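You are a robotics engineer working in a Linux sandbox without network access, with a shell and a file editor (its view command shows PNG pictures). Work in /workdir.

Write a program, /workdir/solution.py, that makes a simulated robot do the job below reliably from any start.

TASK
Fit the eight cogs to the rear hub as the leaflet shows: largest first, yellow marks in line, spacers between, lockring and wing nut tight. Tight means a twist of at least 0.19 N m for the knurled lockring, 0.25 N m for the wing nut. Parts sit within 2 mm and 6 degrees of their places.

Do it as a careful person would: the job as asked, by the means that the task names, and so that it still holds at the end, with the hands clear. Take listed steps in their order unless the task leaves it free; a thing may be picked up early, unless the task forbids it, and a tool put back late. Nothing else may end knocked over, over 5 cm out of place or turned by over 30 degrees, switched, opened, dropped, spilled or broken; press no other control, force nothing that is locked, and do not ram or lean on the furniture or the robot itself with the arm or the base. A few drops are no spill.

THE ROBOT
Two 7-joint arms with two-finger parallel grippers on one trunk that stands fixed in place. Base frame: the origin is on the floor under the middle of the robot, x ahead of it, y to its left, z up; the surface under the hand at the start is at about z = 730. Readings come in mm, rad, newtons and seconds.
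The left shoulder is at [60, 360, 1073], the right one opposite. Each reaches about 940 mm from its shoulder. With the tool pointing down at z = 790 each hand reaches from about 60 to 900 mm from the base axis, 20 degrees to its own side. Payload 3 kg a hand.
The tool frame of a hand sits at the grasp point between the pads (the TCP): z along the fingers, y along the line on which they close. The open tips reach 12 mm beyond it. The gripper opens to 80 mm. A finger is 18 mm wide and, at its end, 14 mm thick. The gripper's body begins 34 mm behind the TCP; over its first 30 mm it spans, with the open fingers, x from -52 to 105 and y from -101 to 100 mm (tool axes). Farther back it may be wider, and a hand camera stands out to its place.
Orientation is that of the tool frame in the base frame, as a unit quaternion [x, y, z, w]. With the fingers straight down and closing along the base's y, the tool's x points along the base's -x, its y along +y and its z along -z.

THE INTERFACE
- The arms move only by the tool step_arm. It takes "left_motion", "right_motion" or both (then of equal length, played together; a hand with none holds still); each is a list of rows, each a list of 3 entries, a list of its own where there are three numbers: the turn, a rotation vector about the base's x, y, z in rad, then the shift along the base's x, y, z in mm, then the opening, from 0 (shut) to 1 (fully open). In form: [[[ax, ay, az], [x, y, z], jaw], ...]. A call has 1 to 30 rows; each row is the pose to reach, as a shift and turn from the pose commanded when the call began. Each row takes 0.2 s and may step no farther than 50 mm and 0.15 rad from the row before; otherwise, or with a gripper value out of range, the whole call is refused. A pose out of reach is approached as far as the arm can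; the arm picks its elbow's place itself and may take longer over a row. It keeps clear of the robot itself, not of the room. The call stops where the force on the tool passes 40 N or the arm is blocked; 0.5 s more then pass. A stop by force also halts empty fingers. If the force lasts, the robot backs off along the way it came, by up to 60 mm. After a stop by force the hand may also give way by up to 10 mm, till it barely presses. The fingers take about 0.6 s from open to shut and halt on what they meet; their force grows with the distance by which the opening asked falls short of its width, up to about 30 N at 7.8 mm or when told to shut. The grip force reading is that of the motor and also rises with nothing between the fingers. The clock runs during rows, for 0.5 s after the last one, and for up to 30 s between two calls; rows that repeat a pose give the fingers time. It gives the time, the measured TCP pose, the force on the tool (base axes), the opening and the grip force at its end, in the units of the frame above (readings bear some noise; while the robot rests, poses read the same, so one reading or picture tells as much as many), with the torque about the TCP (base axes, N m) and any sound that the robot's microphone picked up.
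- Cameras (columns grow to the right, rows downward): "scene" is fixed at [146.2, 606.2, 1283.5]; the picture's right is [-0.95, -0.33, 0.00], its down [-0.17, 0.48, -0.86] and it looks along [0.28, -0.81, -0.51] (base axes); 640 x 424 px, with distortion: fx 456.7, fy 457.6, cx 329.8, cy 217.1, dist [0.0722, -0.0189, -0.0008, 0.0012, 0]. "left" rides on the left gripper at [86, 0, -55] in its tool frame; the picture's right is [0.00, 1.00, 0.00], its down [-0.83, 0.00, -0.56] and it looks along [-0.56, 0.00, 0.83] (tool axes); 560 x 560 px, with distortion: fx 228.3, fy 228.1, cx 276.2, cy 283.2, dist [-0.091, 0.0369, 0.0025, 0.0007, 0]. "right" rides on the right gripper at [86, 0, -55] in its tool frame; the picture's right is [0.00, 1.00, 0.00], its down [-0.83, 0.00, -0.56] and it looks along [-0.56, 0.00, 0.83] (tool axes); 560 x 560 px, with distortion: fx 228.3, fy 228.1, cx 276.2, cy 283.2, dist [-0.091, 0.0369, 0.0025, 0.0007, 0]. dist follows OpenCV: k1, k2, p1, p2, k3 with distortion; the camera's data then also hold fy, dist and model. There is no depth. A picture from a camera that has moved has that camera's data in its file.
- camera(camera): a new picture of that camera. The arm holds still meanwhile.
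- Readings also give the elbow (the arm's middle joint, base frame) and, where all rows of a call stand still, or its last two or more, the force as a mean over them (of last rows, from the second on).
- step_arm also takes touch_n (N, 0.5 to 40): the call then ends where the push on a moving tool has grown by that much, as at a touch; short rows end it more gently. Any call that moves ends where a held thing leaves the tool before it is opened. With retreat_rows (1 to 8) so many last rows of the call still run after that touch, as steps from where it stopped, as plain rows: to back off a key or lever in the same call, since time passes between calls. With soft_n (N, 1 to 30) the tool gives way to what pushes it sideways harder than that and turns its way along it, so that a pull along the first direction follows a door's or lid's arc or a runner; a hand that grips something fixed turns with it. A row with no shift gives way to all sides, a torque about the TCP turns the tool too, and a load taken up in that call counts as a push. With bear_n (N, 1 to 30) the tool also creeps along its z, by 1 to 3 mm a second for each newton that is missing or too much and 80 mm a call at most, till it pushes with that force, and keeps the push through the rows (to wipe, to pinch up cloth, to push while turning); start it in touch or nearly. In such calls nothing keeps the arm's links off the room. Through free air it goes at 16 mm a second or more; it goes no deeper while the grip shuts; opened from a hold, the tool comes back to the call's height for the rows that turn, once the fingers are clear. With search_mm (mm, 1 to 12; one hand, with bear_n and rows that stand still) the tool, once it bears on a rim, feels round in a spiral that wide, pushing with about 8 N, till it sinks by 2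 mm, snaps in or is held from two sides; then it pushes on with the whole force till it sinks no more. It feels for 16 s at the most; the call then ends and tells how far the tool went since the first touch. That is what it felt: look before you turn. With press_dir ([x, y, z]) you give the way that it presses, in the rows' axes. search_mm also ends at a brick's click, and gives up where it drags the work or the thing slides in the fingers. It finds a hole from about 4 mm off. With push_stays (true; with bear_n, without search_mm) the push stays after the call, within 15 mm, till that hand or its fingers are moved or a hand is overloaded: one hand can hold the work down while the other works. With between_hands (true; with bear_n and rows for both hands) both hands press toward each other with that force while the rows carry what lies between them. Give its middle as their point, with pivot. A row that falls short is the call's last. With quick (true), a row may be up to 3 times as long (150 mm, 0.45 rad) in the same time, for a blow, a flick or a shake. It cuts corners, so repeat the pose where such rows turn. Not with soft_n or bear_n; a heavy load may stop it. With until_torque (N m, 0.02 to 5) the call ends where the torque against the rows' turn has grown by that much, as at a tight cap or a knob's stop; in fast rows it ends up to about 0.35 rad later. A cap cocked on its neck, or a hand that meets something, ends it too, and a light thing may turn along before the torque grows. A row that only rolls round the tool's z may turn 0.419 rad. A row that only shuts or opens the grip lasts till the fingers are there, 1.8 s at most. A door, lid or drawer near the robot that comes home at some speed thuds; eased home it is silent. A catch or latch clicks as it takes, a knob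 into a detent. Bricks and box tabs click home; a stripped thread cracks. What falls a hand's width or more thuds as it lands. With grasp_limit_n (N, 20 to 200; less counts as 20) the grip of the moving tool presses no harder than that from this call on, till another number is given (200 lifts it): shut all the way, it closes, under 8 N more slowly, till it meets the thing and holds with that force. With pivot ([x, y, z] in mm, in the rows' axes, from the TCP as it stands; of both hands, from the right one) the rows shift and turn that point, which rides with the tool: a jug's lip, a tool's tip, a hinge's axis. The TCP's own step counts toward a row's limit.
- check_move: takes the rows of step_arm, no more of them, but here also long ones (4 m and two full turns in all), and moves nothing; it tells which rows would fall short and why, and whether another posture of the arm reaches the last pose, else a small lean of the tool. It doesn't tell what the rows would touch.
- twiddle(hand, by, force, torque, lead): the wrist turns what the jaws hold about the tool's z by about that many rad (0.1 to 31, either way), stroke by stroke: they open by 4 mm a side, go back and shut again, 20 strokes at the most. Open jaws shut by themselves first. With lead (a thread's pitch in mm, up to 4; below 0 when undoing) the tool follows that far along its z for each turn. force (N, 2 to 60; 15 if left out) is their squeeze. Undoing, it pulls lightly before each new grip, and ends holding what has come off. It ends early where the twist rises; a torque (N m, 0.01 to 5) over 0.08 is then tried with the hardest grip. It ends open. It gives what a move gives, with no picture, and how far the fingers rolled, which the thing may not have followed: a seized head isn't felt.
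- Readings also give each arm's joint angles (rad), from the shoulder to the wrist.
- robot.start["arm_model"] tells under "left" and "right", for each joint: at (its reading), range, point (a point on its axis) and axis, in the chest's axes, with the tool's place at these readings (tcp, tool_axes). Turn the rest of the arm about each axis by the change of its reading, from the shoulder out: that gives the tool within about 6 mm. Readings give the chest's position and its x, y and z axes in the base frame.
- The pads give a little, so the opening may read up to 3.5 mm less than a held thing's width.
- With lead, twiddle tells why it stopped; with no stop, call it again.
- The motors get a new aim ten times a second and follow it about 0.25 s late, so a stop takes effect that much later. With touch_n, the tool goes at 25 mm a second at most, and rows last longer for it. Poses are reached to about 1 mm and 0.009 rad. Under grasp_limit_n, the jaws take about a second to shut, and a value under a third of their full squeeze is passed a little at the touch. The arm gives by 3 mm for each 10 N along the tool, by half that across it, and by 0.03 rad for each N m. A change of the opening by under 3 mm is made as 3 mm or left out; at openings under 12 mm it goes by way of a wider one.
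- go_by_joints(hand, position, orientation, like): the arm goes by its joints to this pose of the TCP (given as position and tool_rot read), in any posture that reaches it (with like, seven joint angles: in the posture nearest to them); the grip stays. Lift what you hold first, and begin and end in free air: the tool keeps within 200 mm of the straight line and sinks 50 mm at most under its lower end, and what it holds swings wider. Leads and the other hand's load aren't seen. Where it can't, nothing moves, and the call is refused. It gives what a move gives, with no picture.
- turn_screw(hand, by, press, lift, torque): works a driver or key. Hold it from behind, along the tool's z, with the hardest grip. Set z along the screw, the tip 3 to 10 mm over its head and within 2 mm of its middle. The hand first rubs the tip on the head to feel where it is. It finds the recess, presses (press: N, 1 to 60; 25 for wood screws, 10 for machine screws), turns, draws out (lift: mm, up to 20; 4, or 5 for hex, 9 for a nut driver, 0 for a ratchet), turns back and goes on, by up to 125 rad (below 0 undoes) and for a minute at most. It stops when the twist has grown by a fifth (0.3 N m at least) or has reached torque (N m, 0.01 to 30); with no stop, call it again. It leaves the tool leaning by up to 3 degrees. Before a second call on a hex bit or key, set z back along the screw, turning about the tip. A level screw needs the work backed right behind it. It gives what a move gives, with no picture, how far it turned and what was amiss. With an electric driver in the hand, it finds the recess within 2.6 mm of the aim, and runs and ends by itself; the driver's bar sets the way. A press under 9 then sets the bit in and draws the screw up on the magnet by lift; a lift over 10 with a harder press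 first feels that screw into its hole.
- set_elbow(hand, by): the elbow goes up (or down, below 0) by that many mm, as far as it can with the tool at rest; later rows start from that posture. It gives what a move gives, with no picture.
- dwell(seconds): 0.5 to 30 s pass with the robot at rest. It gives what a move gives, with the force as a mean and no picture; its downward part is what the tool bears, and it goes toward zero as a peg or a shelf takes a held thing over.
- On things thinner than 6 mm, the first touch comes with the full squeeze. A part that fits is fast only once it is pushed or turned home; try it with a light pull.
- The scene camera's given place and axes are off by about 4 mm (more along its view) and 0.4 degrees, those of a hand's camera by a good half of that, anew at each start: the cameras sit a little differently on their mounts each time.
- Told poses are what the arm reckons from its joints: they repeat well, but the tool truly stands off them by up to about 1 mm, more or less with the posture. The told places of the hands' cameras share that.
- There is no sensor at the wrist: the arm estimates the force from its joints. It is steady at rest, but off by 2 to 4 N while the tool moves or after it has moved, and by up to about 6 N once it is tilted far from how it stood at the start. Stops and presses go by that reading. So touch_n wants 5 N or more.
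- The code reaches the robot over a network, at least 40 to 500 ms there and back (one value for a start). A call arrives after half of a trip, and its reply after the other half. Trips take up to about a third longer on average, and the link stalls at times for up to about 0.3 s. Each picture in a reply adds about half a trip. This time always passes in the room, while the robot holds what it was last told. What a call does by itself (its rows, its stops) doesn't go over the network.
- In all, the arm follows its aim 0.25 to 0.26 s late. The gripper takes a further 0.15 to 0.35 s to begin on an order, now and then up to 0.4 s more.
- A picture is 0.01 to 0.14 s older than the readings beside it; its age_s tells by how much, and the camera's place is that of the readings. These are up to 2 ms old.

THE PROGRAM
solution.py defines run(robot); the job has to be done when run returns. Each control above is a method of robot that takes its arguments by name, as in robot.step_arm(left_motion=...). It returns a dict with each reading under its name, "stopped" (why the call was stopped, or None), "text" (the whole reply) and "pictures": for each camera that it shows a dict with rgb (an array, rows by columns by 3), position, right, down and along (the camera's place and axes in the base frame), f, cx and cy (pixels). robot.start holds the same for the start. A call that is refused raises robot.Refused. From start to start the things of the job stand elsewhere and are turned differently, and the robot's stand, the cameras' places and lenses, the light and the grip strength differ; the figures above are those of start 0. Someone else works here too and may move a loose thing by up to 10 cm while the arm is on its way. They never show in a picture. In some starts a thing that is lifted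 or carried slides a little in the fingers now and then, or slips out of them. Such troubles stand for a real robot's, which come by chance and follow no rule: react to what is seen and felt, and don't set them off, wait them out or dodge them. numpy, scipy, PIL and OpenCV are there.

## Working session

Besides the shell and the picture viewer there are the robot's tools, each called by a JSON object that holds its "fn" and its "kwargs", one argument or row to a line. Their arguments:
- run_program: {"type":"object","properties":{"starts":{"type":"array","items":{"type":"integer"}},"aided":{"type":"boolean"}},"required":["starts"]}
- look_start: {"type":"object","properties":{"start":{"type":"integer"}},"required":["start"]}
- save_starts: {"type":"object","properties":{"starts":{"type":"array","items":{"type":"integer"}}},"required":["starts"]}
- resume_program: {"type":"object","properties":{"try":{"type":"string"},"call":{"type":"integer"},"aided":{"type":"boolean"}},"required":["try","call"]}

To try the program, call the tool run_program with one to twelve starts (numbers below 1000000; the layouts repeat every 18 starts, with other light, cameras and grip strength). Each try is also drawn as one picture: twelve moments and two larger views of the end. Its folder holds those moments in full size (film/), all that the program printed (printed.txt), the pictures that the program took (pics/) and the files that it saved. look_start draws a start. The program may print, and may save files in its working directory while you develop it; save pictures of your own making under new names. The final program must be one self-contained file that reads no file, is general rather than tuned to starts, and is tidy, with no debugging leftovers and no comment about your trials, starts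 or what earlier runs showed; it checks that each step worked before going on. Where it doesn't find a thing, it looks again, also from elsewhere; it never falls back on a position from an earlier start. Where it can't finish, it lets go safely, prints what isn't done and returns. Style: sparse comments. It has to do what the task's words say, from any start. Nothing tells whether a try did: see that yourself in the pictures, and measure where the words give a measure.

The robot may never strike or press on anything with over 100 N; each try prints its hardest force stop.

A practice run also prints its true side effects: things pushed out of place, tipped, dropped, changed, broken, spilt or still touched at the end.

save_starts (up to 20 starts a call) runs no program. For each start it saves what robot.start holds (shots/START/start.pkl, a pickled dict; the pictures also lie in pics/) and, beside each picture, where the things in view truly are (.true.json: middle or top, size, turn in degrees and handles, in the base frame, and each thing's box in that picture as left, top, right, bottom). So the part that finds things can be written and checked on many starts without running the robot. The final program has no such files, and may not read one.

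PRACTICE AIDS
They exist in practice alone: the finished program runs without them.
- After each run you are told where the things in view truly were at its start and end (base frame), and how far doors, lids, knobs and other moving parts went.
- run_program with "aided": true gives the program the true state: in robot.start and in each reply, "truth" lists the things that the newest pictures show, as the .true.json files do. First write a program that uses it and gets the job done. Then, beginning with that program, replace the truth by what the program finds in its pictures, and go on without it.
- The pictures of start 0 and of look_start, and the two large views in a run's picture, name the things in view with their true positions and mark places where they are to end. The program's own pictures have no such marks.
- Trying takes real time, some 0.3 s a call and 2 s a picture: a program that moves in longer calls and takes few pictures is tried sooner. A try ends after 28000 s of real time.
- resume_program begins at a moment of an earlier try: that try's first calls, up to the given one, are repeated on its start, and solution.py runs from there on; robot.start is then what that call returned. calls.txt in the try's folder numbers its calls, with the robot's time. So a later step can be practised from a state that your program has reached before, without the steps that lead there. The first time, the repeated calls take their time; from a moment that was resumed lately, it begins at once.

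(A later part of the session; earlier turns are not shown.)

View /tmp/a.png

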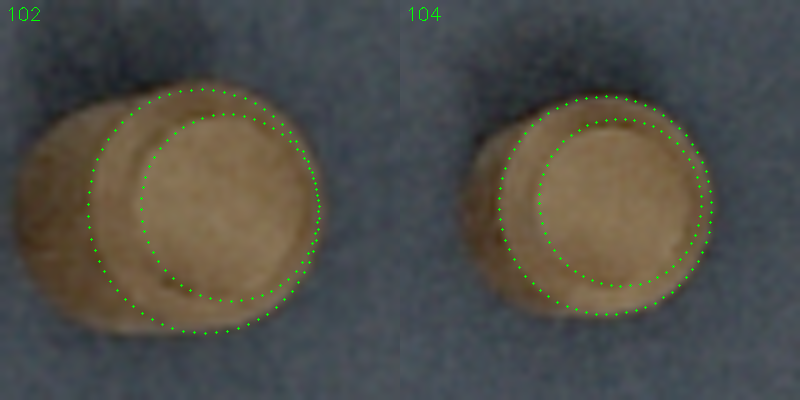

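{"fn": "run_program", "kwargs": {
  "starts": [0,1,2,4,5,6,7,8,9,11,13,16],
  "aided": true
}}

```text
start 0: the program ran to its end; ended at 567 s after 310 calls; force stops 0; side effects: wh cog19 is still touched; picture: runs/046_start0/film.png
truly, at the start (base frame, mm): twenty-one tooth cog middle [445.0, 50.0, 762.0], turned -80.0 degrees; cog spacer middle [550.0, -290.0, 756.0], turned -90.0 degrees; nineteen tooth cog middle [340.0, 145.0, 762.0], turned -115.0 degrees; cog spacer middle [550.0, -370.0, 756.0], turned -90.0 degrees; seventeen tooth cog middle [560.0, 50.0, 762.0], turned -60.0 degrees; cog spacer middle [550.0, -450.0, 756.0], turned -90.0 degrees; sixteen tooth cog middle [560.0, 155.0, 762.0], turned -105.0 degrees; cog spacer middle [475.0, -330.0, 756.0], turned -90.0 degrees; fifteen tooth cog middle [332.0, 35.0, 762.0], turned -90.0 degrees; cog spacer middle [475.0, -410.0, 756.0], turned -90.0 degrees; fourteen tooth cog middle [445.0, 160.0, 762.0], turned -70.0 degrees; cog spacer middle [475.0, -490.0, 756.0], turned -90.0 degrees; thirteen tooth cog middle [560.0, -45.0, 762.0], turned -125.0 degrees; cog spacer middle [400.0, -290.0, 756.0], turned -90.0 degrees; twelve tooth cog middle [445.0, -53.0, 762.0], turned -75.0 degrees; axle sleeve middle [309.0, -126.0, 748.0], turned 16.0 degrees
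truly, at the end (base frame, mm): twenty-one tooth cog middle [480.0, -165.0, 835.0], turned -90.0 degrees; cog spacer middle [480.0, -165.0, 837.0], turned -91.0 degrees; nineteen tooth cog middle [425.0, -387.0, 977.0], turned 136.0 degrees; cog spacer middle [550.0, -370.0, 756.0], turned -90.0 degrees; seventeen tooth cog middle [560.0, 50.0, 762.0], turned -60.0 degrees; cog spacer middle [550.0, -450.0, 756.0], turned -90.0 degrees; sixteen tooth cog middle [560.0, 155.0, 762.0], turned -105.0 degrees; cog spacer middle [475.0, -332.0, 756.0], turned -90.0 degrees; fifteen tooth cog middle [549.0, -100.0, 748.0], turned -53.0 degrees; cog spacer middle [475.0, -410.0, 756.0], turned -90.0 degrees; fourteen tooth cog middle [445.0, 160.0, 762.0], turned -70.0 degrees; cog spacer middle [475.0, -490.0, 756.0], turned -90.0 degrees; thirteen tooth cog middle [559.0, -114.0, 747.0], turned 97.0 degrees; cog spacer middle [400.0, -290.0, 756.0], turned -90.0 degrees; twelve tooth cog middle [445.0, -53.0, 762.0], turned -75.0 degrees; axle sleeve middle [309.0, -126.0, 748.0], turned 16.0 degrees

start 1: the program ran to its end; ended at 562 s after 295 calls; force stops 0; side effects: none; picture: runs/046_start1/film.png
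truly, at the start (base frame, mm): twenty-one tooth cog middle [445.0, 150.0, 762.0], turned -80.0 degrees; cog spacer middle [550.0, -190.0, 756.0], turned -90.0 degrees; nineteen tooth cog middle [340.0, 245.0, 762.0], turned -115.0 degrees; cog spacer middle [550.0, -270.0, 756.0], turned -90.0 degrees; seventeen tooth cog middle [560.0, 150.0, 762.0], turned -60.0 degrees; cog spacer middle [550.0, -350.0, 756.0], turned -90.0 degrees; sixteen tooth cog middle [560.0, 255.0, 762.0], turned -105.0 degrees; cog spacer middle [475.0, -230.0, 756.0], turned -90.0 degrees; fifteen tooth cog middle [332.0, 135.0, 762.0], turned -90.0 degrees; cog spacer middle [475.0, -310.0, 756.0], turned -90.0 degrees; fourteen tooth cog middle [445.0, 260.0, 762.0], turned -70.0 degrees; cog spacer middle [475.0, -390.0, 756.0], turned -90.0 degrees; thirteen tooth cog middle [560.0, 55.0, 762.0], turned -125.0 degrees; cog spacer middle [400.0, -190.0, 756.0], turned -90.0 degrees; twelve tooth cog middle [445.0, 47.0, 762.0], turned -75.0 degrees; axle sleeve middle [371.0, 99.0, 748.0], turned 41.0 degrees
truly, at the end (base frame, mm): twenty-one tooth cog middle [480.0, -65.0, 835.0], turned -90.0 degrees; cog spacer middle [480.0, -65.0, 837.0], turned -91.0 degrees; nineteen tooth cog middle [340.0, 245.0, 762.0], turned -115.0 degrees; cog spacer middle [550.0, -270.0, 756.0], turned -90.0 degrees; seventeen tooth cog middle [444.0, 149.0, 762.0], turned -31.0 degrees; cog spacer middle [550.0, -350.0, 756.0], turned -90.0 degrees; sixteen tooth cog middle [560.0, 255.0, 762.0], turned -105.0 degrees; cog spacer middle [475.0, -232.0, 756.0], turned -90.0 degrees; fifteen tooth cog middle [332.0, 135.0, 762.0], turned -90.0 degrees; cog spacer middle [475.0, -310.0, 756.0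], turned -90.0 degrees; fourteen tooth cog middle [488.0, -4.0, 754.0], turned 61.0 degrees; cog spacer middle [475.0, -390.0, 756.0], turned -90.0 degrees; thirteen tooth cog middle [560.0, 55.0, 762.0], turned -125.0 degrees; cog spacer middle [400.0, -190.0, 756.0], turned -90.0 degrees; twelve tooth cog middle [445.0, 47.0, 762.0], turned -75.0 degrees; axle sleeve middle [371.0, 99.0, 748.0], turned 41.0 degrees

start 2: the program ran to its end; ended at 561 s after 304 calls; force stops 0; side effects: none; picture: runs/046_start2/film.png
truly, at the start (base frame, mm): twenty-one tooth cog middle [445.0, 150.0, 762.0], turned -80.0 degrees; cog spacer middle [550.0, -190.0, 756.0], turned -90.0 degrees; nineteen tooth cog middle [340.0, 245.0, 762.0], turned -115.0 degrees; cog spacer middle [550.0, -270.0, 756.0], turned -90.0 degrees; seventeen tooth cog middle [560.0, 150.0, 762.0], turned -60.0 degrees; cog spacer middle [550.0, -350.0, 756.0], turned -90.0 degrees; sixteen tooth cog middle [560.0, 255.0, 762.0], turned -105.0 degrees; cog spacer middle [475.0, -230.0, 756.0], turned -90.0 degrees; fifteen tooth cog middle [332.0, 135.0, 762.0], turned -90.0 degrees; cog spacer middle [475.0, -310.0, 756.0], turned -90.0 degrees; fourteen tooth cog middle [445.0, 260.0, 762.0], turned -70.0 degrees; cog spacer middle [475.0, -390.0, 756.0], turned -90.0 degrees; thirteen tooth cog middle [560.0, 55.0, 762.0], turned -125.0 degrees; cog spacer middle [400.0, -190.0, 756.0], turned -90.0 degrees; twelve tooth cog middle [445.0, 47.0, 762.0], turned -75.0 degrees; axle sleeve middle [420.0, 200.0, 748.0], turned -85.0 degrees
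truly, at the end (base frame, mm): twenty-one tooth cog middle [480.0, -65.0, 835.0], turned -90.0 degrees; cog spacer middle [480.0, -65.0, 837.0], turned -90.0 degrees; nineteen tooth cog middle [340.0, 245.0, 762.0], turned -115.0 degrees; cog spacer middle [550.0, -270.0, 756.0], turned -90.0 degrees; seventeen tooth cog middle [498.0, 35.0, 752.0], turned 47.0 degrees; cog spacer middle [550.0, -350.0, 756.0], turned -90.0 degrees; sixteen tooth cog middle [445.0, 150.0, 762.0], turned 160.0 degrees; cog spacer middle [475.0, -232.0, 756.0], turned -90.0 degrees; fifteen tooth cog middle [332.0, 135.0, 762.0], turned -90.0 degrees; cog spacer middle [475.0, -310.0, 756.0], turned -90.0 degrees; fourteen tooth cog middle [445.0, 260.0, 762.0], turned -70.0 degrees; cog spacer middle [475.0, -390.0, 756.0], turned -90.0 degrees; thirteen tooth cog middle [560.0, 55.0, 762.0], turned -80.0 degrees; cog spacer middle [400.0, -190.0, 756.0], turned -90.0 degrees; twelve tooth cog middle [445.0, 47.0, 762.0], turned -75.0 degrees; axle sleeve middle [420.0, 200.0, 748.0], turned -85.0 degrees

start 4: the program ran to its end; ended at 561 s after 340 calls; force stops 0; side effects: none; picture: runs/046_start4/film.png
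truly, at the start (base frame, mm): twenty-one tooth cog middle [445.0, 150.0, 762.0], turned -80.0 degrees; cog spacer middle [550.0, -190.0, 756.0], turned -90.0 degrees; nineteen tooth cog middle [340.0, 245.0, 762.0], turned -115.0 degrees; cog spacer middle [550.0, -270.0, 756.0], turned -90.0 degrees; seventeen tooth cog middle [560.0, 150.0, 762.0], turned -60.0 degrees; cog spacer middle [550.0, -350.0, 756.0], turned -90.0 degrees; sixteen tooth cog middle [560.0, 255.0, 762.0], turned -105.0 degrees; cog spacer middle [475.0, -230.0, 756.0], turned -90.0 degrees; fifteen tooth cog middle [332.0, 135.0, 762.0], turned -90.0 degrees; cog spacer middle [475.0, -310.0, 756.0], turned -90.0 degrees; fourteen tooth cog middle [445.0, 260.0, 762.0], turned -70.0 degrees; cog spacer middle [475.0, -390.0, 756.0], turned -90.0 degrees; thirteen tooth cog middle [560.0, 55.0, 762.0], turned -125.0 degrees; cog spacer middle [400.0, -190.0, 756.0], turned -90.0 degrees; twelve tooth cog middle [445.0, 47.0, 762.0], turned -75.0 degrees; axle sleeve middle [265.0, -247.0, 739.0], turned 88.0 degrees
truly, at the end (base frame, mm): twenty-one tooth cog middle [480.0, -65.0, 835.0], turned -90.0 degrees; cog spacer middle [480.0, -66.0, 867.0], turned -89.0 degrees; nineteen tooth cog middle [343.0, 242.0, 763.0], turned -35.0 degrees; cog spacer middle [550.0, -270.0, 756.0], turned -90.0 degrees; seventeen tooth cog middle [560.0, 150.0, 762.0], turned -60.0 degrees; cog spacer middle [550.0, -350.0, 756.0], turned -90.0 degrees; sixteen tooth cog middle [560.0, 255.0, 762.0], turned -105.0 degrees; cog spacer middle [475.0, -232.0, 756.0], turned -90.0 degrees; fifteen tooth cog middle [491.0, 6.0, 750.0], turned 91.0 degrees; cog spacer middle [475.0, -310.0, 756.0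], turned -90.0 degrees; fourteen tooth cog middle [446.0, 149.0, 762.0], turned -61.0 degrees; cog spacer middle [475.0, -390.0, 756.0], turned -90.0 degrees; thirteen tooth cog middle [560.0, 55.0, 762.0], turned -125.0 degrees; cog spacer middle [400.0, -190.0, 756.0], turned -90.0 degrees; twelve tooth cog middle [445.0, 46.0, 762.0], turned -68.0 degrees; axle sleeve middle [265.0, -247.0, 739.0], turned 88.0 degrees

start 5: the program ran to its end; ended at 563 s after 332 calls; force stops 0; side effects: none; picture: runs/046_start5/film.png
truly, at the start (base frame, mm): twenty-one tooth cog middle [445.0, 50.0, 762.0], turned -80.0 degrees; cog spacer middle [550.0, -290.0, 756.0], turned -90.0 degrees; nineteen tooth cog middle [340.0, 145.0, 762.0], turned -115.0 degrees; cog spacer middle [550.0, -370.0, 756.0], turned -90.0 degrees; seventeen tooth cog middle [560.0, 50.0, 762.0], turned -60.0 degrees; cog spacer middle [550.0, -450.0, 756.0], turned -90.0 degrees; sixteen tooth cog middle [560.0, 155.0, 762.0], turned -105.0 degrees; cog spacer middle [475.0, -330.0, 756.0], turned -90.0 degrees; fifteen tooth cog middle [332.0, 35.0, 762.0], turned -90.0 degrees; cog spacer middle [475.0, -410.0, 756.0], turned -90.0 degrees; fourteen tooth cog middle [445.0, 160.0, 762.0], turned -70.0 degrees; cog spacer middle [475.0, -490.0, 756.0], turned -90.0 degrees; thirteen tooth cog middle [560.0, -45.0, 762.0], turned -125.0 degrees; cog spacer middle [400.0, -290.0, 756.0], turned -90.0 degrees; twelve tooth cog middle [445.0, -53.0, 762.0], turned -75.0 degrees; axle sleeve middle [578.0, -242.0, 748.0], turned 41.0 degrees
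truly, at the end (base frame, mm): twenty-one tooth cog middle [480.0, -165.0, 835.0], turned -90.0 degrees; cog spacer middle [480.0, -165.0, 837.0], turned -93.0 degrees; nineteen tooth cog middle [339.0, 145.0, 762.0], turned -115.0 degrees; cog spacer middle [550.0, -370.0, 756.0], turned -90.0 degrees; seventeen tooth cog middle [446.0, 50.0, 762.0], turned -121.0 degrees; cog spacer middle [550.0, -450.0, 756.0], turned -90.0 degrees; sixteen tooth cog middle [559.0, 155.0, 762.0], turned -105.0 degrees; cog spacer middle [474.0, -332.0, 756.0], turned -90.0 degrees; fifteen tooth cog middle [332.0, 35.0, 762.0], turned -90.0 degrees; cog spacer middle [475.0, -410.0, 756.0], turned -90.0 degrees; fourteen tooth cog middle [469.0, -72.0, 757.0], turned -2.0 degrees; cog spacer middle [475.0, -490.0, 756.0], turned -90.0 degrees; thirteen tooth cog middle [559.0, -46.0, 762.0], turned -83.0 degrees; cog spacer middle [400.0, -290.0, 756.0], turned -90.0 degrees; twelve tooth cog middle [444.0, -52.0, 762.0], turned -74.0 degrees; axle sleeve middle [578.0, -242.0, 748.0], turned 41.0 degrees

start 6: the program ran to its end; ended at 560 s after 323 calls; force stops 0; side effects: none; picture: runs/046_start6/film.png
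truly, at the start (base frame, mm): twenty-one tooth cog middle [545.0, 100.0, 762.0], turned -80.0 degrees; cog spacer middle [650.0, -240.0, 756.0], turned -90.0 degrees; nineteen tooth cog middle [440.0, 195.0, 762.0], turned -115.0 degrees; cog spacer middle [650.0, -320.0, 756.0], turned -90.0 degrees; seventeen tooth cog middle [660.0, 100.0, 762.0], turned -60.0 degrees; cog spacer middle [650.0, -400.0, 756.0], turned -90.0 degrees; sixteen tooth cog middle [660.0, 205.0, 762.0], turned -105.0 degrees; cog spacer middle [575.0, -280.0, 756.0], turned -90.0 degrees; fifteen tooth cog middle [432.0, 85.0, 762.0], turned -90.0 degrees; cog spacer middle [575.0, -360.0, 756.0], turned -90.0 degrees; fourteen tooth cog middle [545.0, 210.0, 762.0], turned -70.0 degrees; cog spacer middle [575.0, -440.0, 756.0], turned -90.0 degrees; thirteen tooth cog middle [660.0, 5.0, 762.0], turned -125.0 degrees; cog spacer middle [500.0, -240.0, 756.0], turned -90.0 degrees; twelve tooth cog middle [545.0, -3.0, 762.0], turned -75.0 degrees; axle sleeve middle [695.0, -82.0, 748.0], turned -22.0 degrees
truly, at the end (base frame, mm): twenty-one tooth cog middle [580.0, -115.0, 835.0], turned -90.0 degrees; cog spacer middle [580.0, -115.0, 837.0], turned -92.0 degrees; nineteen tooth cog middle [440.0, 195.0, 762.0], turned -115.0 degrees; cog spacer middle [650.0, -320.0, 756.0], turned -90.0 degrees; seventeen tooth cog middle [660.0, 100.0, 762.0], turned -60.0 degrees; cog spacer middle [650.0, -400.0, 756.0], turned -90.0 degrees; sixteen tooth cog middle [618.0, -52.0, 750.0], turned 32.0 degrees; cog spacer middle [575.0, -282.0, 756.0], turned -90.0 degrees; fifteen tooth cog middle [432.0, 85.0, 762.0], turned -90.0 degrees; cog spacer middle [575.0, -360.0, 756.0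], turned -90.0 degrees; fourteen tooth cog middle [545.0, 210.0, 762.0], turned -70.0 degrees; cog spacer middle [575.0, -440.0, 756.0], turned -90.0 degrees; thirteen tooth cog middle [660.0, 5.0, 762.0], turned -125.0 degrees; cog spacer middle [500.0, -240.0, 756.0], turned -90.0 degrees; twelve tooth cog middle [546.0, -2.0, 762.0], turned 145.0 degrees; axle sleeve middle [695.0, -82.0, 748.0], turned -22.0 degrees

start 7: the program ran to its end; ended at 568 s after 315 calls; force stops 0; side effects: none; picture: runs/046_start7/film.png
truly, at the start (base frame, mm): twenty-one tooth cog middle [545.0, 200.0, 762.0], turned -80.0 degrees; cog spacer middle [650.0, -140.0, 756.0], turned -90.0 degrees; nineteen tooth cog middle [440.0, 295.0, 762.0], turned -115.0 degrees; cog spacer middle [650.0, -220.0, 756.0], turned -90.0 degrees; seventeen tooth cog middle [660.0, 200.0, 762.0], turned -60.0 degrees; cog spacer middle [650.0, -300.0, 756.0], turned -90.0 degrees; sixteen tooth cog middle [660.0, 305.0, 762.0], turned -105.0 degrees; cog spacer middle [575.0, -180.0, 756.0], turned -90.0 degrees; fifteen tooth cog middle [432.0, 185.0, 762.0], turned -90.0 degrees; cog spacer middle [575.0, -260.0, 756.0], turned -90.0 degrees; fourteen tooth cog middle [545.0, 310.0, 762.0], turned -70.0 degrees; cog spacer middle [575.0, -340.0, 756.0], turned -90.0 degrees; thirteen tooth cog middle [660.0, 105.0, 762.0], turned -125.0 degrees; cog spacer middle [500.0, -140.0, 756.0], turned -90.0 degrees; twelve tooth cog middle [545.0, 97.0, 762.0], turned -75.0 degrees; axle sleeve middle [658.0, -40.0, 748.0], turned -79.0 degrees
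truly, at the end (base frame, mm): twenty-one tooth cog middle [580.0, -15.0, 835.0], turned -90.0 degrees; cog spacer middle [580.0, -15.0, 837.0], turned -90.0 degrees; nineteen tooth cog middle [548.0, 198.0, 763.0], turned -60.0 degrees; cog spacer middle [650.0, -220.0, 756.0], turned -90.0 degrees; seventeen tooth cog middle [660.0, 200.0, 762.0], turned -60.0 degrees; cog spacer middle [650.0, -300.0, 756.0], turned -90.0 degrees; sixteen tooth cog middle [660.0, 305.0, 762.0], turned -105.0 degrees; cog spacer middle [575.0, -181.0, 756.0], turned -90.0 degrees; fifteen tooth cog middle [593.0, 56.0, 750.0], turned 55.0 degrees; cog spacer middle [575.0, -260.0, 756.0], turned -90.0 degrees; fourteen tooth cog middle [545.0, 310.0, 762.0], turned -70.0 degrees; cog spacer middle [575.0, -340.0, 756.0], turned -90.0 degrees; thirteen tooth cog middle [660.0, 104.0, 762.0], turned -115.0 degrees; cog spacer middle [500.0, -140.0, 756.0], turned -90.0 degrees; twelve tooth cog middle [553.0, 100.0, 762.0], turned -68.0 degrees; axle sleeve middle [658.0, -40.0, 748.0], turned -79.0 degrees

start 8: the program ran to its end; ended at 561 s after 323 calls; force stops 0; side effects: none; picture: runs/046_start8/film.png
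truly, at the start (base frame, mm): twenty-one tooth cog middle [445.0, 150.0, 762.0], turned -80.0 degrees; cog spacer middle [550.0, -190.0, 756.0], turned -90.0 degrees; nineteen tooth cog middle [340.0, 245.0, 762.0], turned -115.0 degrees; cog spacer middle [550.0, -270.0, 756.0], turned -90.0 degrees; seventeen tooth cog middle [560.0, 150.0, 762.0], turned -60.0 degrees; cog spacer middle [550.0, -350.0, 756.0], turned -90.0 degrees; sixteen tooth cog middle [560.0, 255.0, 762.0], turned -105.0 degrees; cog spacer middle [475.0, -230.0, 756.0], turned -90.0 degrees; fifteen tooth cog middle [332.0, 135.0, 762.0], turned -90.0 degrees; cog spacer middle [475.0, -310.0, 756.0], turned -90.0 degrees; fourteen tooth cog middle [445.0, 260.0, 762.0], turned -70.0 degrees; cog spacer middle [475.0, -390.0, 756.0], turned -90.0 degrees; thirteen tooth cog middle [560.0, 55.0, 762.0], turned -125.0 degrees; cog spacer middle [400.0, -190.0, 756.0], turned -90.0 degrees; twelve tooth cog middle [445.0, 47.0, 762.0], turned -75.0 degrees; axle sleeve middle [491.0, 113.0, 748.0], turned -179.0 degrees
truly, at the end (base frame, mm): twenty-one tooth cog middle [480.0, -65.0, 835.0], turned -90.0 degrees; cog spacer middle [480.0, -65.0, 837.0], turned -90.0 degrees; nineteen tooth cog middle [340.0, 245.0, 762.0], turned -115.0 degrees; cog spacer middle [550.0, -270.0, 756.0], turned -90.0 degrees; seventeen tooth cog middle [445.0, 150.0, 762.0], turned -79.0 degrees; cog spacer middle [550.0, -350.0, 756.0], turned -90.0 degrees; sixteen tooth cog middle [560.0, 255.0, 762.0], turned -105.0 degrees; cog spacer middle [475.0, -232.0, 756.0], turned -90.0 degrees; fifteen tooth cog middle [332.0, 135.0, 762.0], turned -90.0 degrees; cog spacer middle [475.0, -310.0,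 756.0], turned -90.0 degrees; fourteen tooth cog middle [559.0, 149.0, 762.0], turned -60.0 degrees; cog spacer middle [475.0, -390.0, 756.0], turned -90.0 degrees; thirteen tooth cog middle [560.0, 55.0, 762.0], turned -126.0 degrees; cog spacer middle [400.0, -190.0, 756.0], turned -90.0 degrees; twelve tooth cog middle [445.0, 47.0, 762.0], turned -75.0 degrees; axle sleeve middle [491.0, 113.0, 748.0], turned -179.0 degrees

start 9: the program ran to its end; ended at 561 s after 305 calls; force stops 0; side effects: none; picture: runs/046_start9/film.png
truly, at the start (base frame, mm): twenty-one tooth cog middle [445.0, 150.0, 762.0], turned -80.0 degrees; cog spacer middle [550.0, -190.0, 756.0], turned -90.0 degrees; nineteen tooth cog middle [340.0, 245.0, 762.0], turned -115.0 degrees; cog spacer middle [550.0, -270.0, 756.0], turned -90.0 degrees; seventeen tooth cog middle [560.0, 150.0, 762.0], turned -60.0 degrees; cog spacer middle [550.0, -350.0, 756.0], turned -90.0 degrees; sixteen tooth cog middle [560.0, 255.0, 762.0], turned -105.0 degrees; cog spacer middle [475.0, -230.0, 756.0], turned -90.0 degrees; fifteen tooth cog middle [332.0, 135.0, 762.0], turned -90.0 degrees; cog spacer middle [475.0, -310.0, 756.0], turned -90.0 degrees; fourteen tooth cog middle [445.0, 260.0, 762.0], turned -70.0 degrees; cog spacer middle [475.0, -390.0, 756.0], turned -90.0 degrees; thirteen tooth cog middle [560.0, 55.0, 762.0], turned -125.0 degrees; cog spacer middle [400.0, -190.0, 756.0], turned -90.0 degrees; twelve tooth cog middle [445.0, 47.0, 762.0], turned -75.0 degrees; axle sleeve middle [318.0, -201.0, 748.0], turned 1.0 degrees
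truly, at the end (base frame, mm): twenty-one tooth cog middle [480.0, -65.0, 835.0], turned -90.0 degrees; cog spacer middle [480.0, -65.0, 837.0], turned -91.0 degrees; nineteen tooth cog middle [340.0, 245.0, 762.0], turned -115.0 degrees; cog spacer middle [550.0, -270.0, 756.0], turned -90.0 degrees; seventeen tooth cog middle [528.0, -9.0, 750.0], turned 13.0 degrees; cog spacer middle [550.0, -350.0, 756.0], turned -90.0 degrees; sixteen tooth cog middle [465.0, -2.0, 753.0], turned 109.0 degrees; cog spacer middle [475.0, -232.0, 756.0], turned -90.0 degrees; fifteen tooth cog middle [332.0, 135.0, 762.0], turned -90.0 degrees; cog spacer middle [475.0, -310.0, 756.0], turned -90.0 degrees; fourteen tooth cog middle [445.0, 260.0, 762.0], turned -70.0 degrees; cog spacer middle [475.0, -390.0, 756.0], turned -90.0 degrees; thirteen tooth cog middle [559.0, 54.0, 762.0], turned -21.0 degrees; cog spacer middle [400.0, -190.0, 756.0], turned -90.0 degrees; twelve tooth cog middle [444.0, 57.0, 761.0], turned -66.0 degrees; axle sleeve middle [318.0, -201.0, 748.0], turned 1.0 degrees

start 11: the program ran to its end; ended at 561 s after 305 calls; force stops 0; side effects: wh cog19 is still touched; picture: runs/046_start11/film.png
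truly, at the start (base frame, mm): twenty-one tooth cog middle [445.0, 150.0, 762.0], turned -80.0 degrees; cog spacer middle [550.0, -190.0, 756.0], turned -90.0 degrees; nineteen tooth cog middle [340.0, 245.0, 762.0], turned -115.0 degrees; cog spacer middle [550.0, -270.0, 756.0], turned -90.0 degrees; seventeen tooth cog middle [560.0, 150.0, 762.0], turned -60.0 degrees; cog spacer middle [550.0, -350.0, 756.0], turned -90.0 degrees; sixteen tooth cog middle [560.0, 255.0, 762.0], turned -105.0 degrees; cog spacer middle [475.0, -230.0, 756.0], turned -90.0 degrees; fifteen tooth cog middle [332.0, 135.0, 762.0], turned -90.0 degrees; cog spacer middle [475.0, -310.0, 756.0], turned -90.0 degrees; fourteen tooth cog middle [445.0, 260.0, 762.0], turned -70.0 degrees; cog spacer middle [475.0, -390.0, 756.0], turned -90.0 degrees; thirteen tooth cog middle [560.0, 55.0, 762.0], turned -125.0 degrees; cog spacer middle [400.0, -190.0, 756.0], turned -90.0 degrees; twelve tooth cog middle [445.0, 47.0, 762.0], turned -75.0 degrees; axle sleeve middle [485.0, 240.0, 748.0], turned -100.0 degrees
truly, at the end (base frame, mm): twenty-one tooth cog middle [480.0, -65.0, 835.0], turned -90.0 degrees; cog spacer middle [480.0, -65.0, 837.0], turned -92.0 degrees; nineteen tooth cog middle [339.0, 244.0, 762.0], turned -170.0 degrees; cog spacer middle [550.0, -270.0, 756.0], turned -90.0 degrees; seventeen tooth cog middle [560.0, 150.0, 762.0], turned -60.0 degrees; cog spacer middle [550.0, -350.0, 756.0], turned -90.0 degrees; sixteen tooth cog middle [560.0, 255.0, 762.0], turned -105.0 degrees; cog spacer middle [474.0, -232.0, 756.0], turned -91.0 degrees; fifteen tooth cog middle [332.0, 135.0, 762.0], turned -90.0 degrees; cog spacer middle [475.0, -310.0,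 756.0], turned -90.0 degrees; fourteen tooth cog middle [445.0, 149.0, 762.0], turned -140.0 degrees; cog spacer middle [475.0, -390.0, 756.0], turned -90.0 degrees; thirteen tooth cog middle [560.0, 55.0, 762.0], turned -125.0 degrees; twelve tooth cog middle [446.0, 47.0, 762.0], turned -59.0 degrees; axle sleeve middle [485.0, 240.0, 748.0], turned -100.0 degrees; knurled lockring middle [340.0, 35.0, 746.0], turned -90.0 degrees

start 13: the program ran to its end; ended at 562 s after 291 calls; force stops 0; side effects: none; picture: runs/046_start13/film.png
truly, at the start (base frame, mm): twenty-one tooth cog middle [445.0, 150.0, 762.0], turned -80.0 degrees; cog spacer middle [550.0, -190.0, 756.0], turned -90.0 degrees; nineteen tooth cog middle [340.0, 245.0, 762.0], turned -115.0 degrees; cog spacer middle [550.0, -270.0, 756.0], turned -90.0 degrees; seventeen tooth cog middle [560.0, 150.0, 762.0], turned -60.0 degrees; cog spacer middle [550.0, -350.0, 756.0], turned -90.0 degrees; sixteen tooth cog middle [560.0, 255.0, 762.0], turned -105.0 degrees; cog spacer middle [475.0, -230.0, 756.0], turned -90.0 degrees; fifteen tooth cog middle [332.0, 135.0, 762.0], turned -90.0 degrees; cog spacer middle [475.0, -310.0, 756.0], turned -90.0 degrees; fourteen tooth cog middle [445.0, 260.0, 762.0], turned -70.0 degrees; cog spacer middle [475.0, -390.0, 756.0], turned -90.0 degrees; thirteen tooth cog middle [560.0, 55.0, 762.0], turned -125.0 degrees; cog spacer middle [400.0, -190.0, 756.0], turned -90.0 degrees; twelve tooth cog middle [445.0, 47.0, 762.0], turned -75.0 degrees; axle sleeve middle [383.0, -237.0, 748.0], turned -109.0 degrees
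truly, at the end (base frame, mm): twenty-one tooth cog middle [480.0, -65.0, 835.0], turned -91.0 degrees; cog spacer middle [480.0, -65.0, 837.0], turned -92.0 degrees; nineteen tooth cog middle [340.0, 245.0, 762.0], turned -115.0 degrees; cog spacer middle [550.0, -270.0, 756.0], turned -90.0 degrees; seventeen tooth cog middle [560.0, 150.0, 762.0], turned -60.0 degrees; cog spacer middle [550.0, -350.0, 756.0], turned -90.0 degrees; sixteen tooth cog middle [469.0, 18.0, 760.0], turned 99.0 degrees; cog spacer middle [474.0, -232.0, 756.0], turned -90.0 degrees; fifteen tooth cog middle [332.0, 135.0, 762.0], turned -90.0 degrees; cog spacer middle [475.0, -310.0, 756.0], turned -90.0 degrees; fourteen tooth cog middle [445.0, 260.0, 762.0], turned -70.0 degrees; cog spacer middle [475.0, -390.0, 756.0], turned -90.0 degrees; thirteen tooth cog middle [560.0, 55.0, 762.0], turned -125.0 degrees; cog spacer middle [400.0, -190.0, 756.0], turned -90.0 degrees; twelve tooth cog middle [454.0, 146.0, 761.0], turned -159.0 degrees; axle sleeve middle [383.0, -237.0, 748.0], turned -109.0 degrees

start 16: the program ran to its end; ended at 562 s after 276 calls; force stops 0; side effects: wh cog13 is still touched; picture: runs/046_start16/film.png
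truly, at the start (base frame, mm): twenty-one tooth cog middle [545.0, 150.0, 762.0], turned -80.0 degrees; cog spacer middle [650.0, -190.0, 756.0], turned -90.0 degrees; nineteen tooth cog middle [440.0, 245.0, 762.0], turned -115.0 degrees; cog spacer middle [650.0, -270.0, 756.0], turned -90.0 degrees; seventeen tooth cog middle [660.0, 150.0, 762.0], turned -60.0 degrees; cog spacer middle [650.0, -350.0, 756.0], turned -90.0 degrees; sixteen tooth cog middle [660.0, 255.0, 762.0], turned -105.0 degrees; cog spacer middle [575.0, -230.0, 756.0], turned -90.0 degrees; fifteen tooth cog middle [432.0, 135.0, 762.0], turned -90.0 degrees; cog spacer middle [575.0, -310.0, 756.0], turned -90.0 degrees; fourteen tooth cog middle [545.0, 260.0, 762.0], turned -70.0 degrees; cog spacer middle [575.0, -390.0, 756.0], turned -90.0 degrees; thirteen tooth cog middle [660.0, 55.0, 762.0], turned -125.0 degrees; cog spacer middle [500.0, -190.0, 756.0], turned -90.0 degrees; twelve tooth cog middle [545.0, 47.0, 762.0], turned -75.0 degrees; axle sleeve middle [542.0, 93.0, 748.0], turned -55.0 degrees
truly, at the end (base frame, mm): twenty-one tooth cog middle [580.0, -65.0, 835.0], turned -90.0 degrees; cog spacer middle [580.0, -65.0, 837.0], turned -92.0 degrees; nineteen tooth cog middle [440.0, 245.0, 762.0], turned -115.0 degrees; cog spacer middle [650.0, -270.0, 756.0], turned -90.0 degrees; seventeen tooth cog middle [660.0, 150.0, 762.0], turned -60.0 degrees; cog spacer middle [650.0, -350.0, 756.0], turned -90.0 degrees; sixteen tooth cog middle [545.0, 149.0, 762.0], turned -20.0 degrees; cog spacer middle [575.0, -232.0, 756.0], turned -90.0 degrees; fifteen tooth cog middle [432.0, 135.0, 762.0], turned -90.0 degrees; cog spacer middle [575.0, -310.0, 756.0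], turned -90.0 degrees; fourteen tooth cog middle [545.0, 260.0, 762.0], turned -70.0 degrees; cog spacer middle [575.0, -390.0, 756.0], turned -90.0 degrees; thirteen tooth cog middle [659.0, 54.0, 789.0], turned -152.0 degrees; cog spacer middle [500.0, -190.0, 756.0], turned -90.0 degrees; twelve tooth cog middle [545.0, 48.0, 762.0], turned -74.0 degrees; axle sleeve middle [543.0, 87.0, 748.0], turned -45.0 degrees
```

```bash
cd /workdir; dev/ct 046 | cut -c1-330; grep -l CRASH runs/046*/printed.txt; grep -h -A8 Traceback runs/046*/log.txt | head -30
```

```text
-- 046_start0
  #102 19T from 70 lies [([15.0, 115.0], 764, 179)];#141 turn_over;#158 lay face down;#229 LOST;
  #245 15T from 69 lies [([10.0, 123.0], 754, 154)];#281 turn_over;#283 slipped out of the fingers;
-- 046_start1
  #102 17T from 69 lies [([44.0, 90.0], 760, 167)];#139 turn_over;#156 lay face down;OK;
  #206 14T from 55 lies [([9.0, 61.0], 754, 153)];#291 LOST;
-- 046_start11
  #101 14T from 69 lies [([20.0, 123.0], 740, 180)];#129 fish_out;#160 turn_over;#177 lay face down;OK;
  #229 19T from 71 lies [([-30.0, 148.0], 757, 154)];#267 turn_over;#283 lay face down;
-- 046_start13
  #103 12T from 70 lies [([53.0, -47.0], 750, 158)];#132 fish_out;#248 LOST;
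  #264 16T from 70 lies [([-10.0, 82.0], 760, 170)];
-- 046_start16
  #102 16T from 70 lies [([-11.0, 142.0], 757, 150)];#139 turn_over;#156 lay face down;OK;
  #204 13T from 55 lies [([4.0, 72.0], 750, 159)];#233 fish_out;#262 turn_over;
-- 046_start2
  #102 16T from 70 lies [([-12.0, 78.0], 760, 169)];#141 turn_over;#156 lay face down;OK;
  #205 13T from 70 lies [([36.0, 97.0], 740, 0)];#233 fish_out;OK;
  #284 17T from 54 lies [([18.0, 100.0], 752, 159)];
-- 046_start4#147 slipped out of the fingers;OK;
  #195 19T from 70 lies [([-23.0, 145.0], 757, 154)];#226 met something beside it;#235 met something beside it;#253 turn_over;#270 lay face down;OK;
  #322 15T from 70 lies [([12.0, 71.0], 750, 161)];
-- 046_start5
  #102 13T from 69 lies [([-4.0, 124.0], 756, 143)];#139 turn_over;#155 lay face down;OK;
  #201 17T from 70 lies [([31.0, 128.0], 754, 156)];#238 turn_over;#256 lay face down;OK;
  #306 14T from 54 lies [([-10.0, 93.0], 757, 35)];
-- 046_start6
  #102 12T from 55 lies [([46.0, -36.0], 754, 148)];#134 fish_out;#166 turn_over;#183 lay face down;OK;
  #247 16T from 71 lies [([37.0, 63.0], 750, 162)];#276 met something beside it;#285 met something beside it;#294 met something beside it;#302 fish_out;#307 did not close on it;#315 fish_out;#320 did not close on it;
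-- 046_start7
  #104 19T from 69 lies [([-4.0, 113.0], 758, 152)];#132 fish_out;#137 did not close on it;#143 fish_out;#175 turn_over;#192 lay face down;#224 the arm was held up;#246 the arm was held up;OK;
  #288 15T from 70 lies [([13.0, 71.0], 750, 161)];
-- 046_start8
  #102 17T from 70 lies [([47.0, 80.0], 760, 171)];#139 turn_over;#156 lay face down;OK;
  #206 14T from 70 lies [([15.0, 76.0], 749, 162)];#234 fish_out;#265 turn_over;#282 lay face down;OK;
-- 046_start9
  #102 16T from 54 lies [([-8.0, 53.0], 760, 143)];#136 the arm was held up;#170 GAVE UP the 16T kept failing;#175 the arm was held up;#180 the arm was held up;
  #198 13T from 55 lies [([47.0, 18.0], 760, 134)];#238 turn_over;#255 lay face down;OK;
  #301 17T from 55 lies [([47.0, 56.0], 750, 163)];
```

```bash
cd /workdir; ls; wc -l src/*; cat dev/build.sh; cat dev/ct; cat dev/lg; ls runs 2>/dev/null | tail
```

```text
dev
pics
runs
shots
solution.py
src
start0
   87 src/a_head.py
  267 src/b_vision.py
  428 src/c_parts.py
  173 src/d_arm.py
  109 src/e_plan.py
  610 src/f_job.py
  109 src/z_log.py
 1783 total
#!/bin/bash
# build.sh [clean | expfile]
cd /workdir
cat src/[a-y]_*.py > /tmp/sol.py
if [ "$1" != clean ]; then
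python3 - "$1" <<'P'
import sys
z=open('/workdir/src/z_log.py').read()
if sys.argv[1]: z=z.replace('#EXP',open(sys.argv[1]).read())
open('/tmp/sol.py','a').write(z)
P
fi
python3 -m py_compile /tmp/sol.py && cp /tmp/sol.py solution.py && wc -l solution.py
#!/bin/bash
for d in /workdir/runs/$1*; do echo -n "-- $(basename $d)"; grep -E "DROPPED|REGAINED|LOST|GAVE UP|! mount|limit at|Error|> fish_out|> tip_up|> turn_over" $d/log.txt | grep -v "dropped on purpose" | sed -E 's/ +/ /g; s/^ ?[0-9.]+ //; s/-tooth cog/T/; s/(#[0-9]+) DROPPED/\n  \1/; s/#[0-9]+ REGAINED \S+ None.*/notheld/; s/#[0-9]+ REGAINED.*/OK/; s/! mount (the fingers |it )?//; s/\. [lr] .*limit at.*/FORCE/; s/> (fish_out|tip_up|turn_over).*/\1/' | tr '\n' ';' | sed 's/;  #/\n  #/g'; echo; done
#!/bin/bash
# lg folder from to : compact log between calls
awk -v a=${2:-0} -v b=${3:-99999} '{n=substr($2,2)+0} n>=a && n<=b || $2 !~ /^#/' /workdir/runs/$1/log.txt | grep -vE '^\s*[0-9.]+ #[0-9]+ +(> (let_go|spot_hub|in_hand|deep_enough|line_up|thread_on|take |approach|mount|check)|look |< (line_up|thread_on|mount|take ))' | sed -E "s/ q [-0-9. ]+ (-?[0-9.]+) / q7 \1 /; s/ cpu [0-9.]+//; s/\{'bear_n.*went since the first touch:/FEEL/; s/'//g; s/ step / /; s/ +/ /g; s/; the commanded pose is now the measured one//; s/stopped in row/STOP/" | cut -c1-${4:-200}
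046_start11
046_start13
046_start16
046_start2
046_start4
046_start5
046_start6
046_start7
046_start8
046_start9
```

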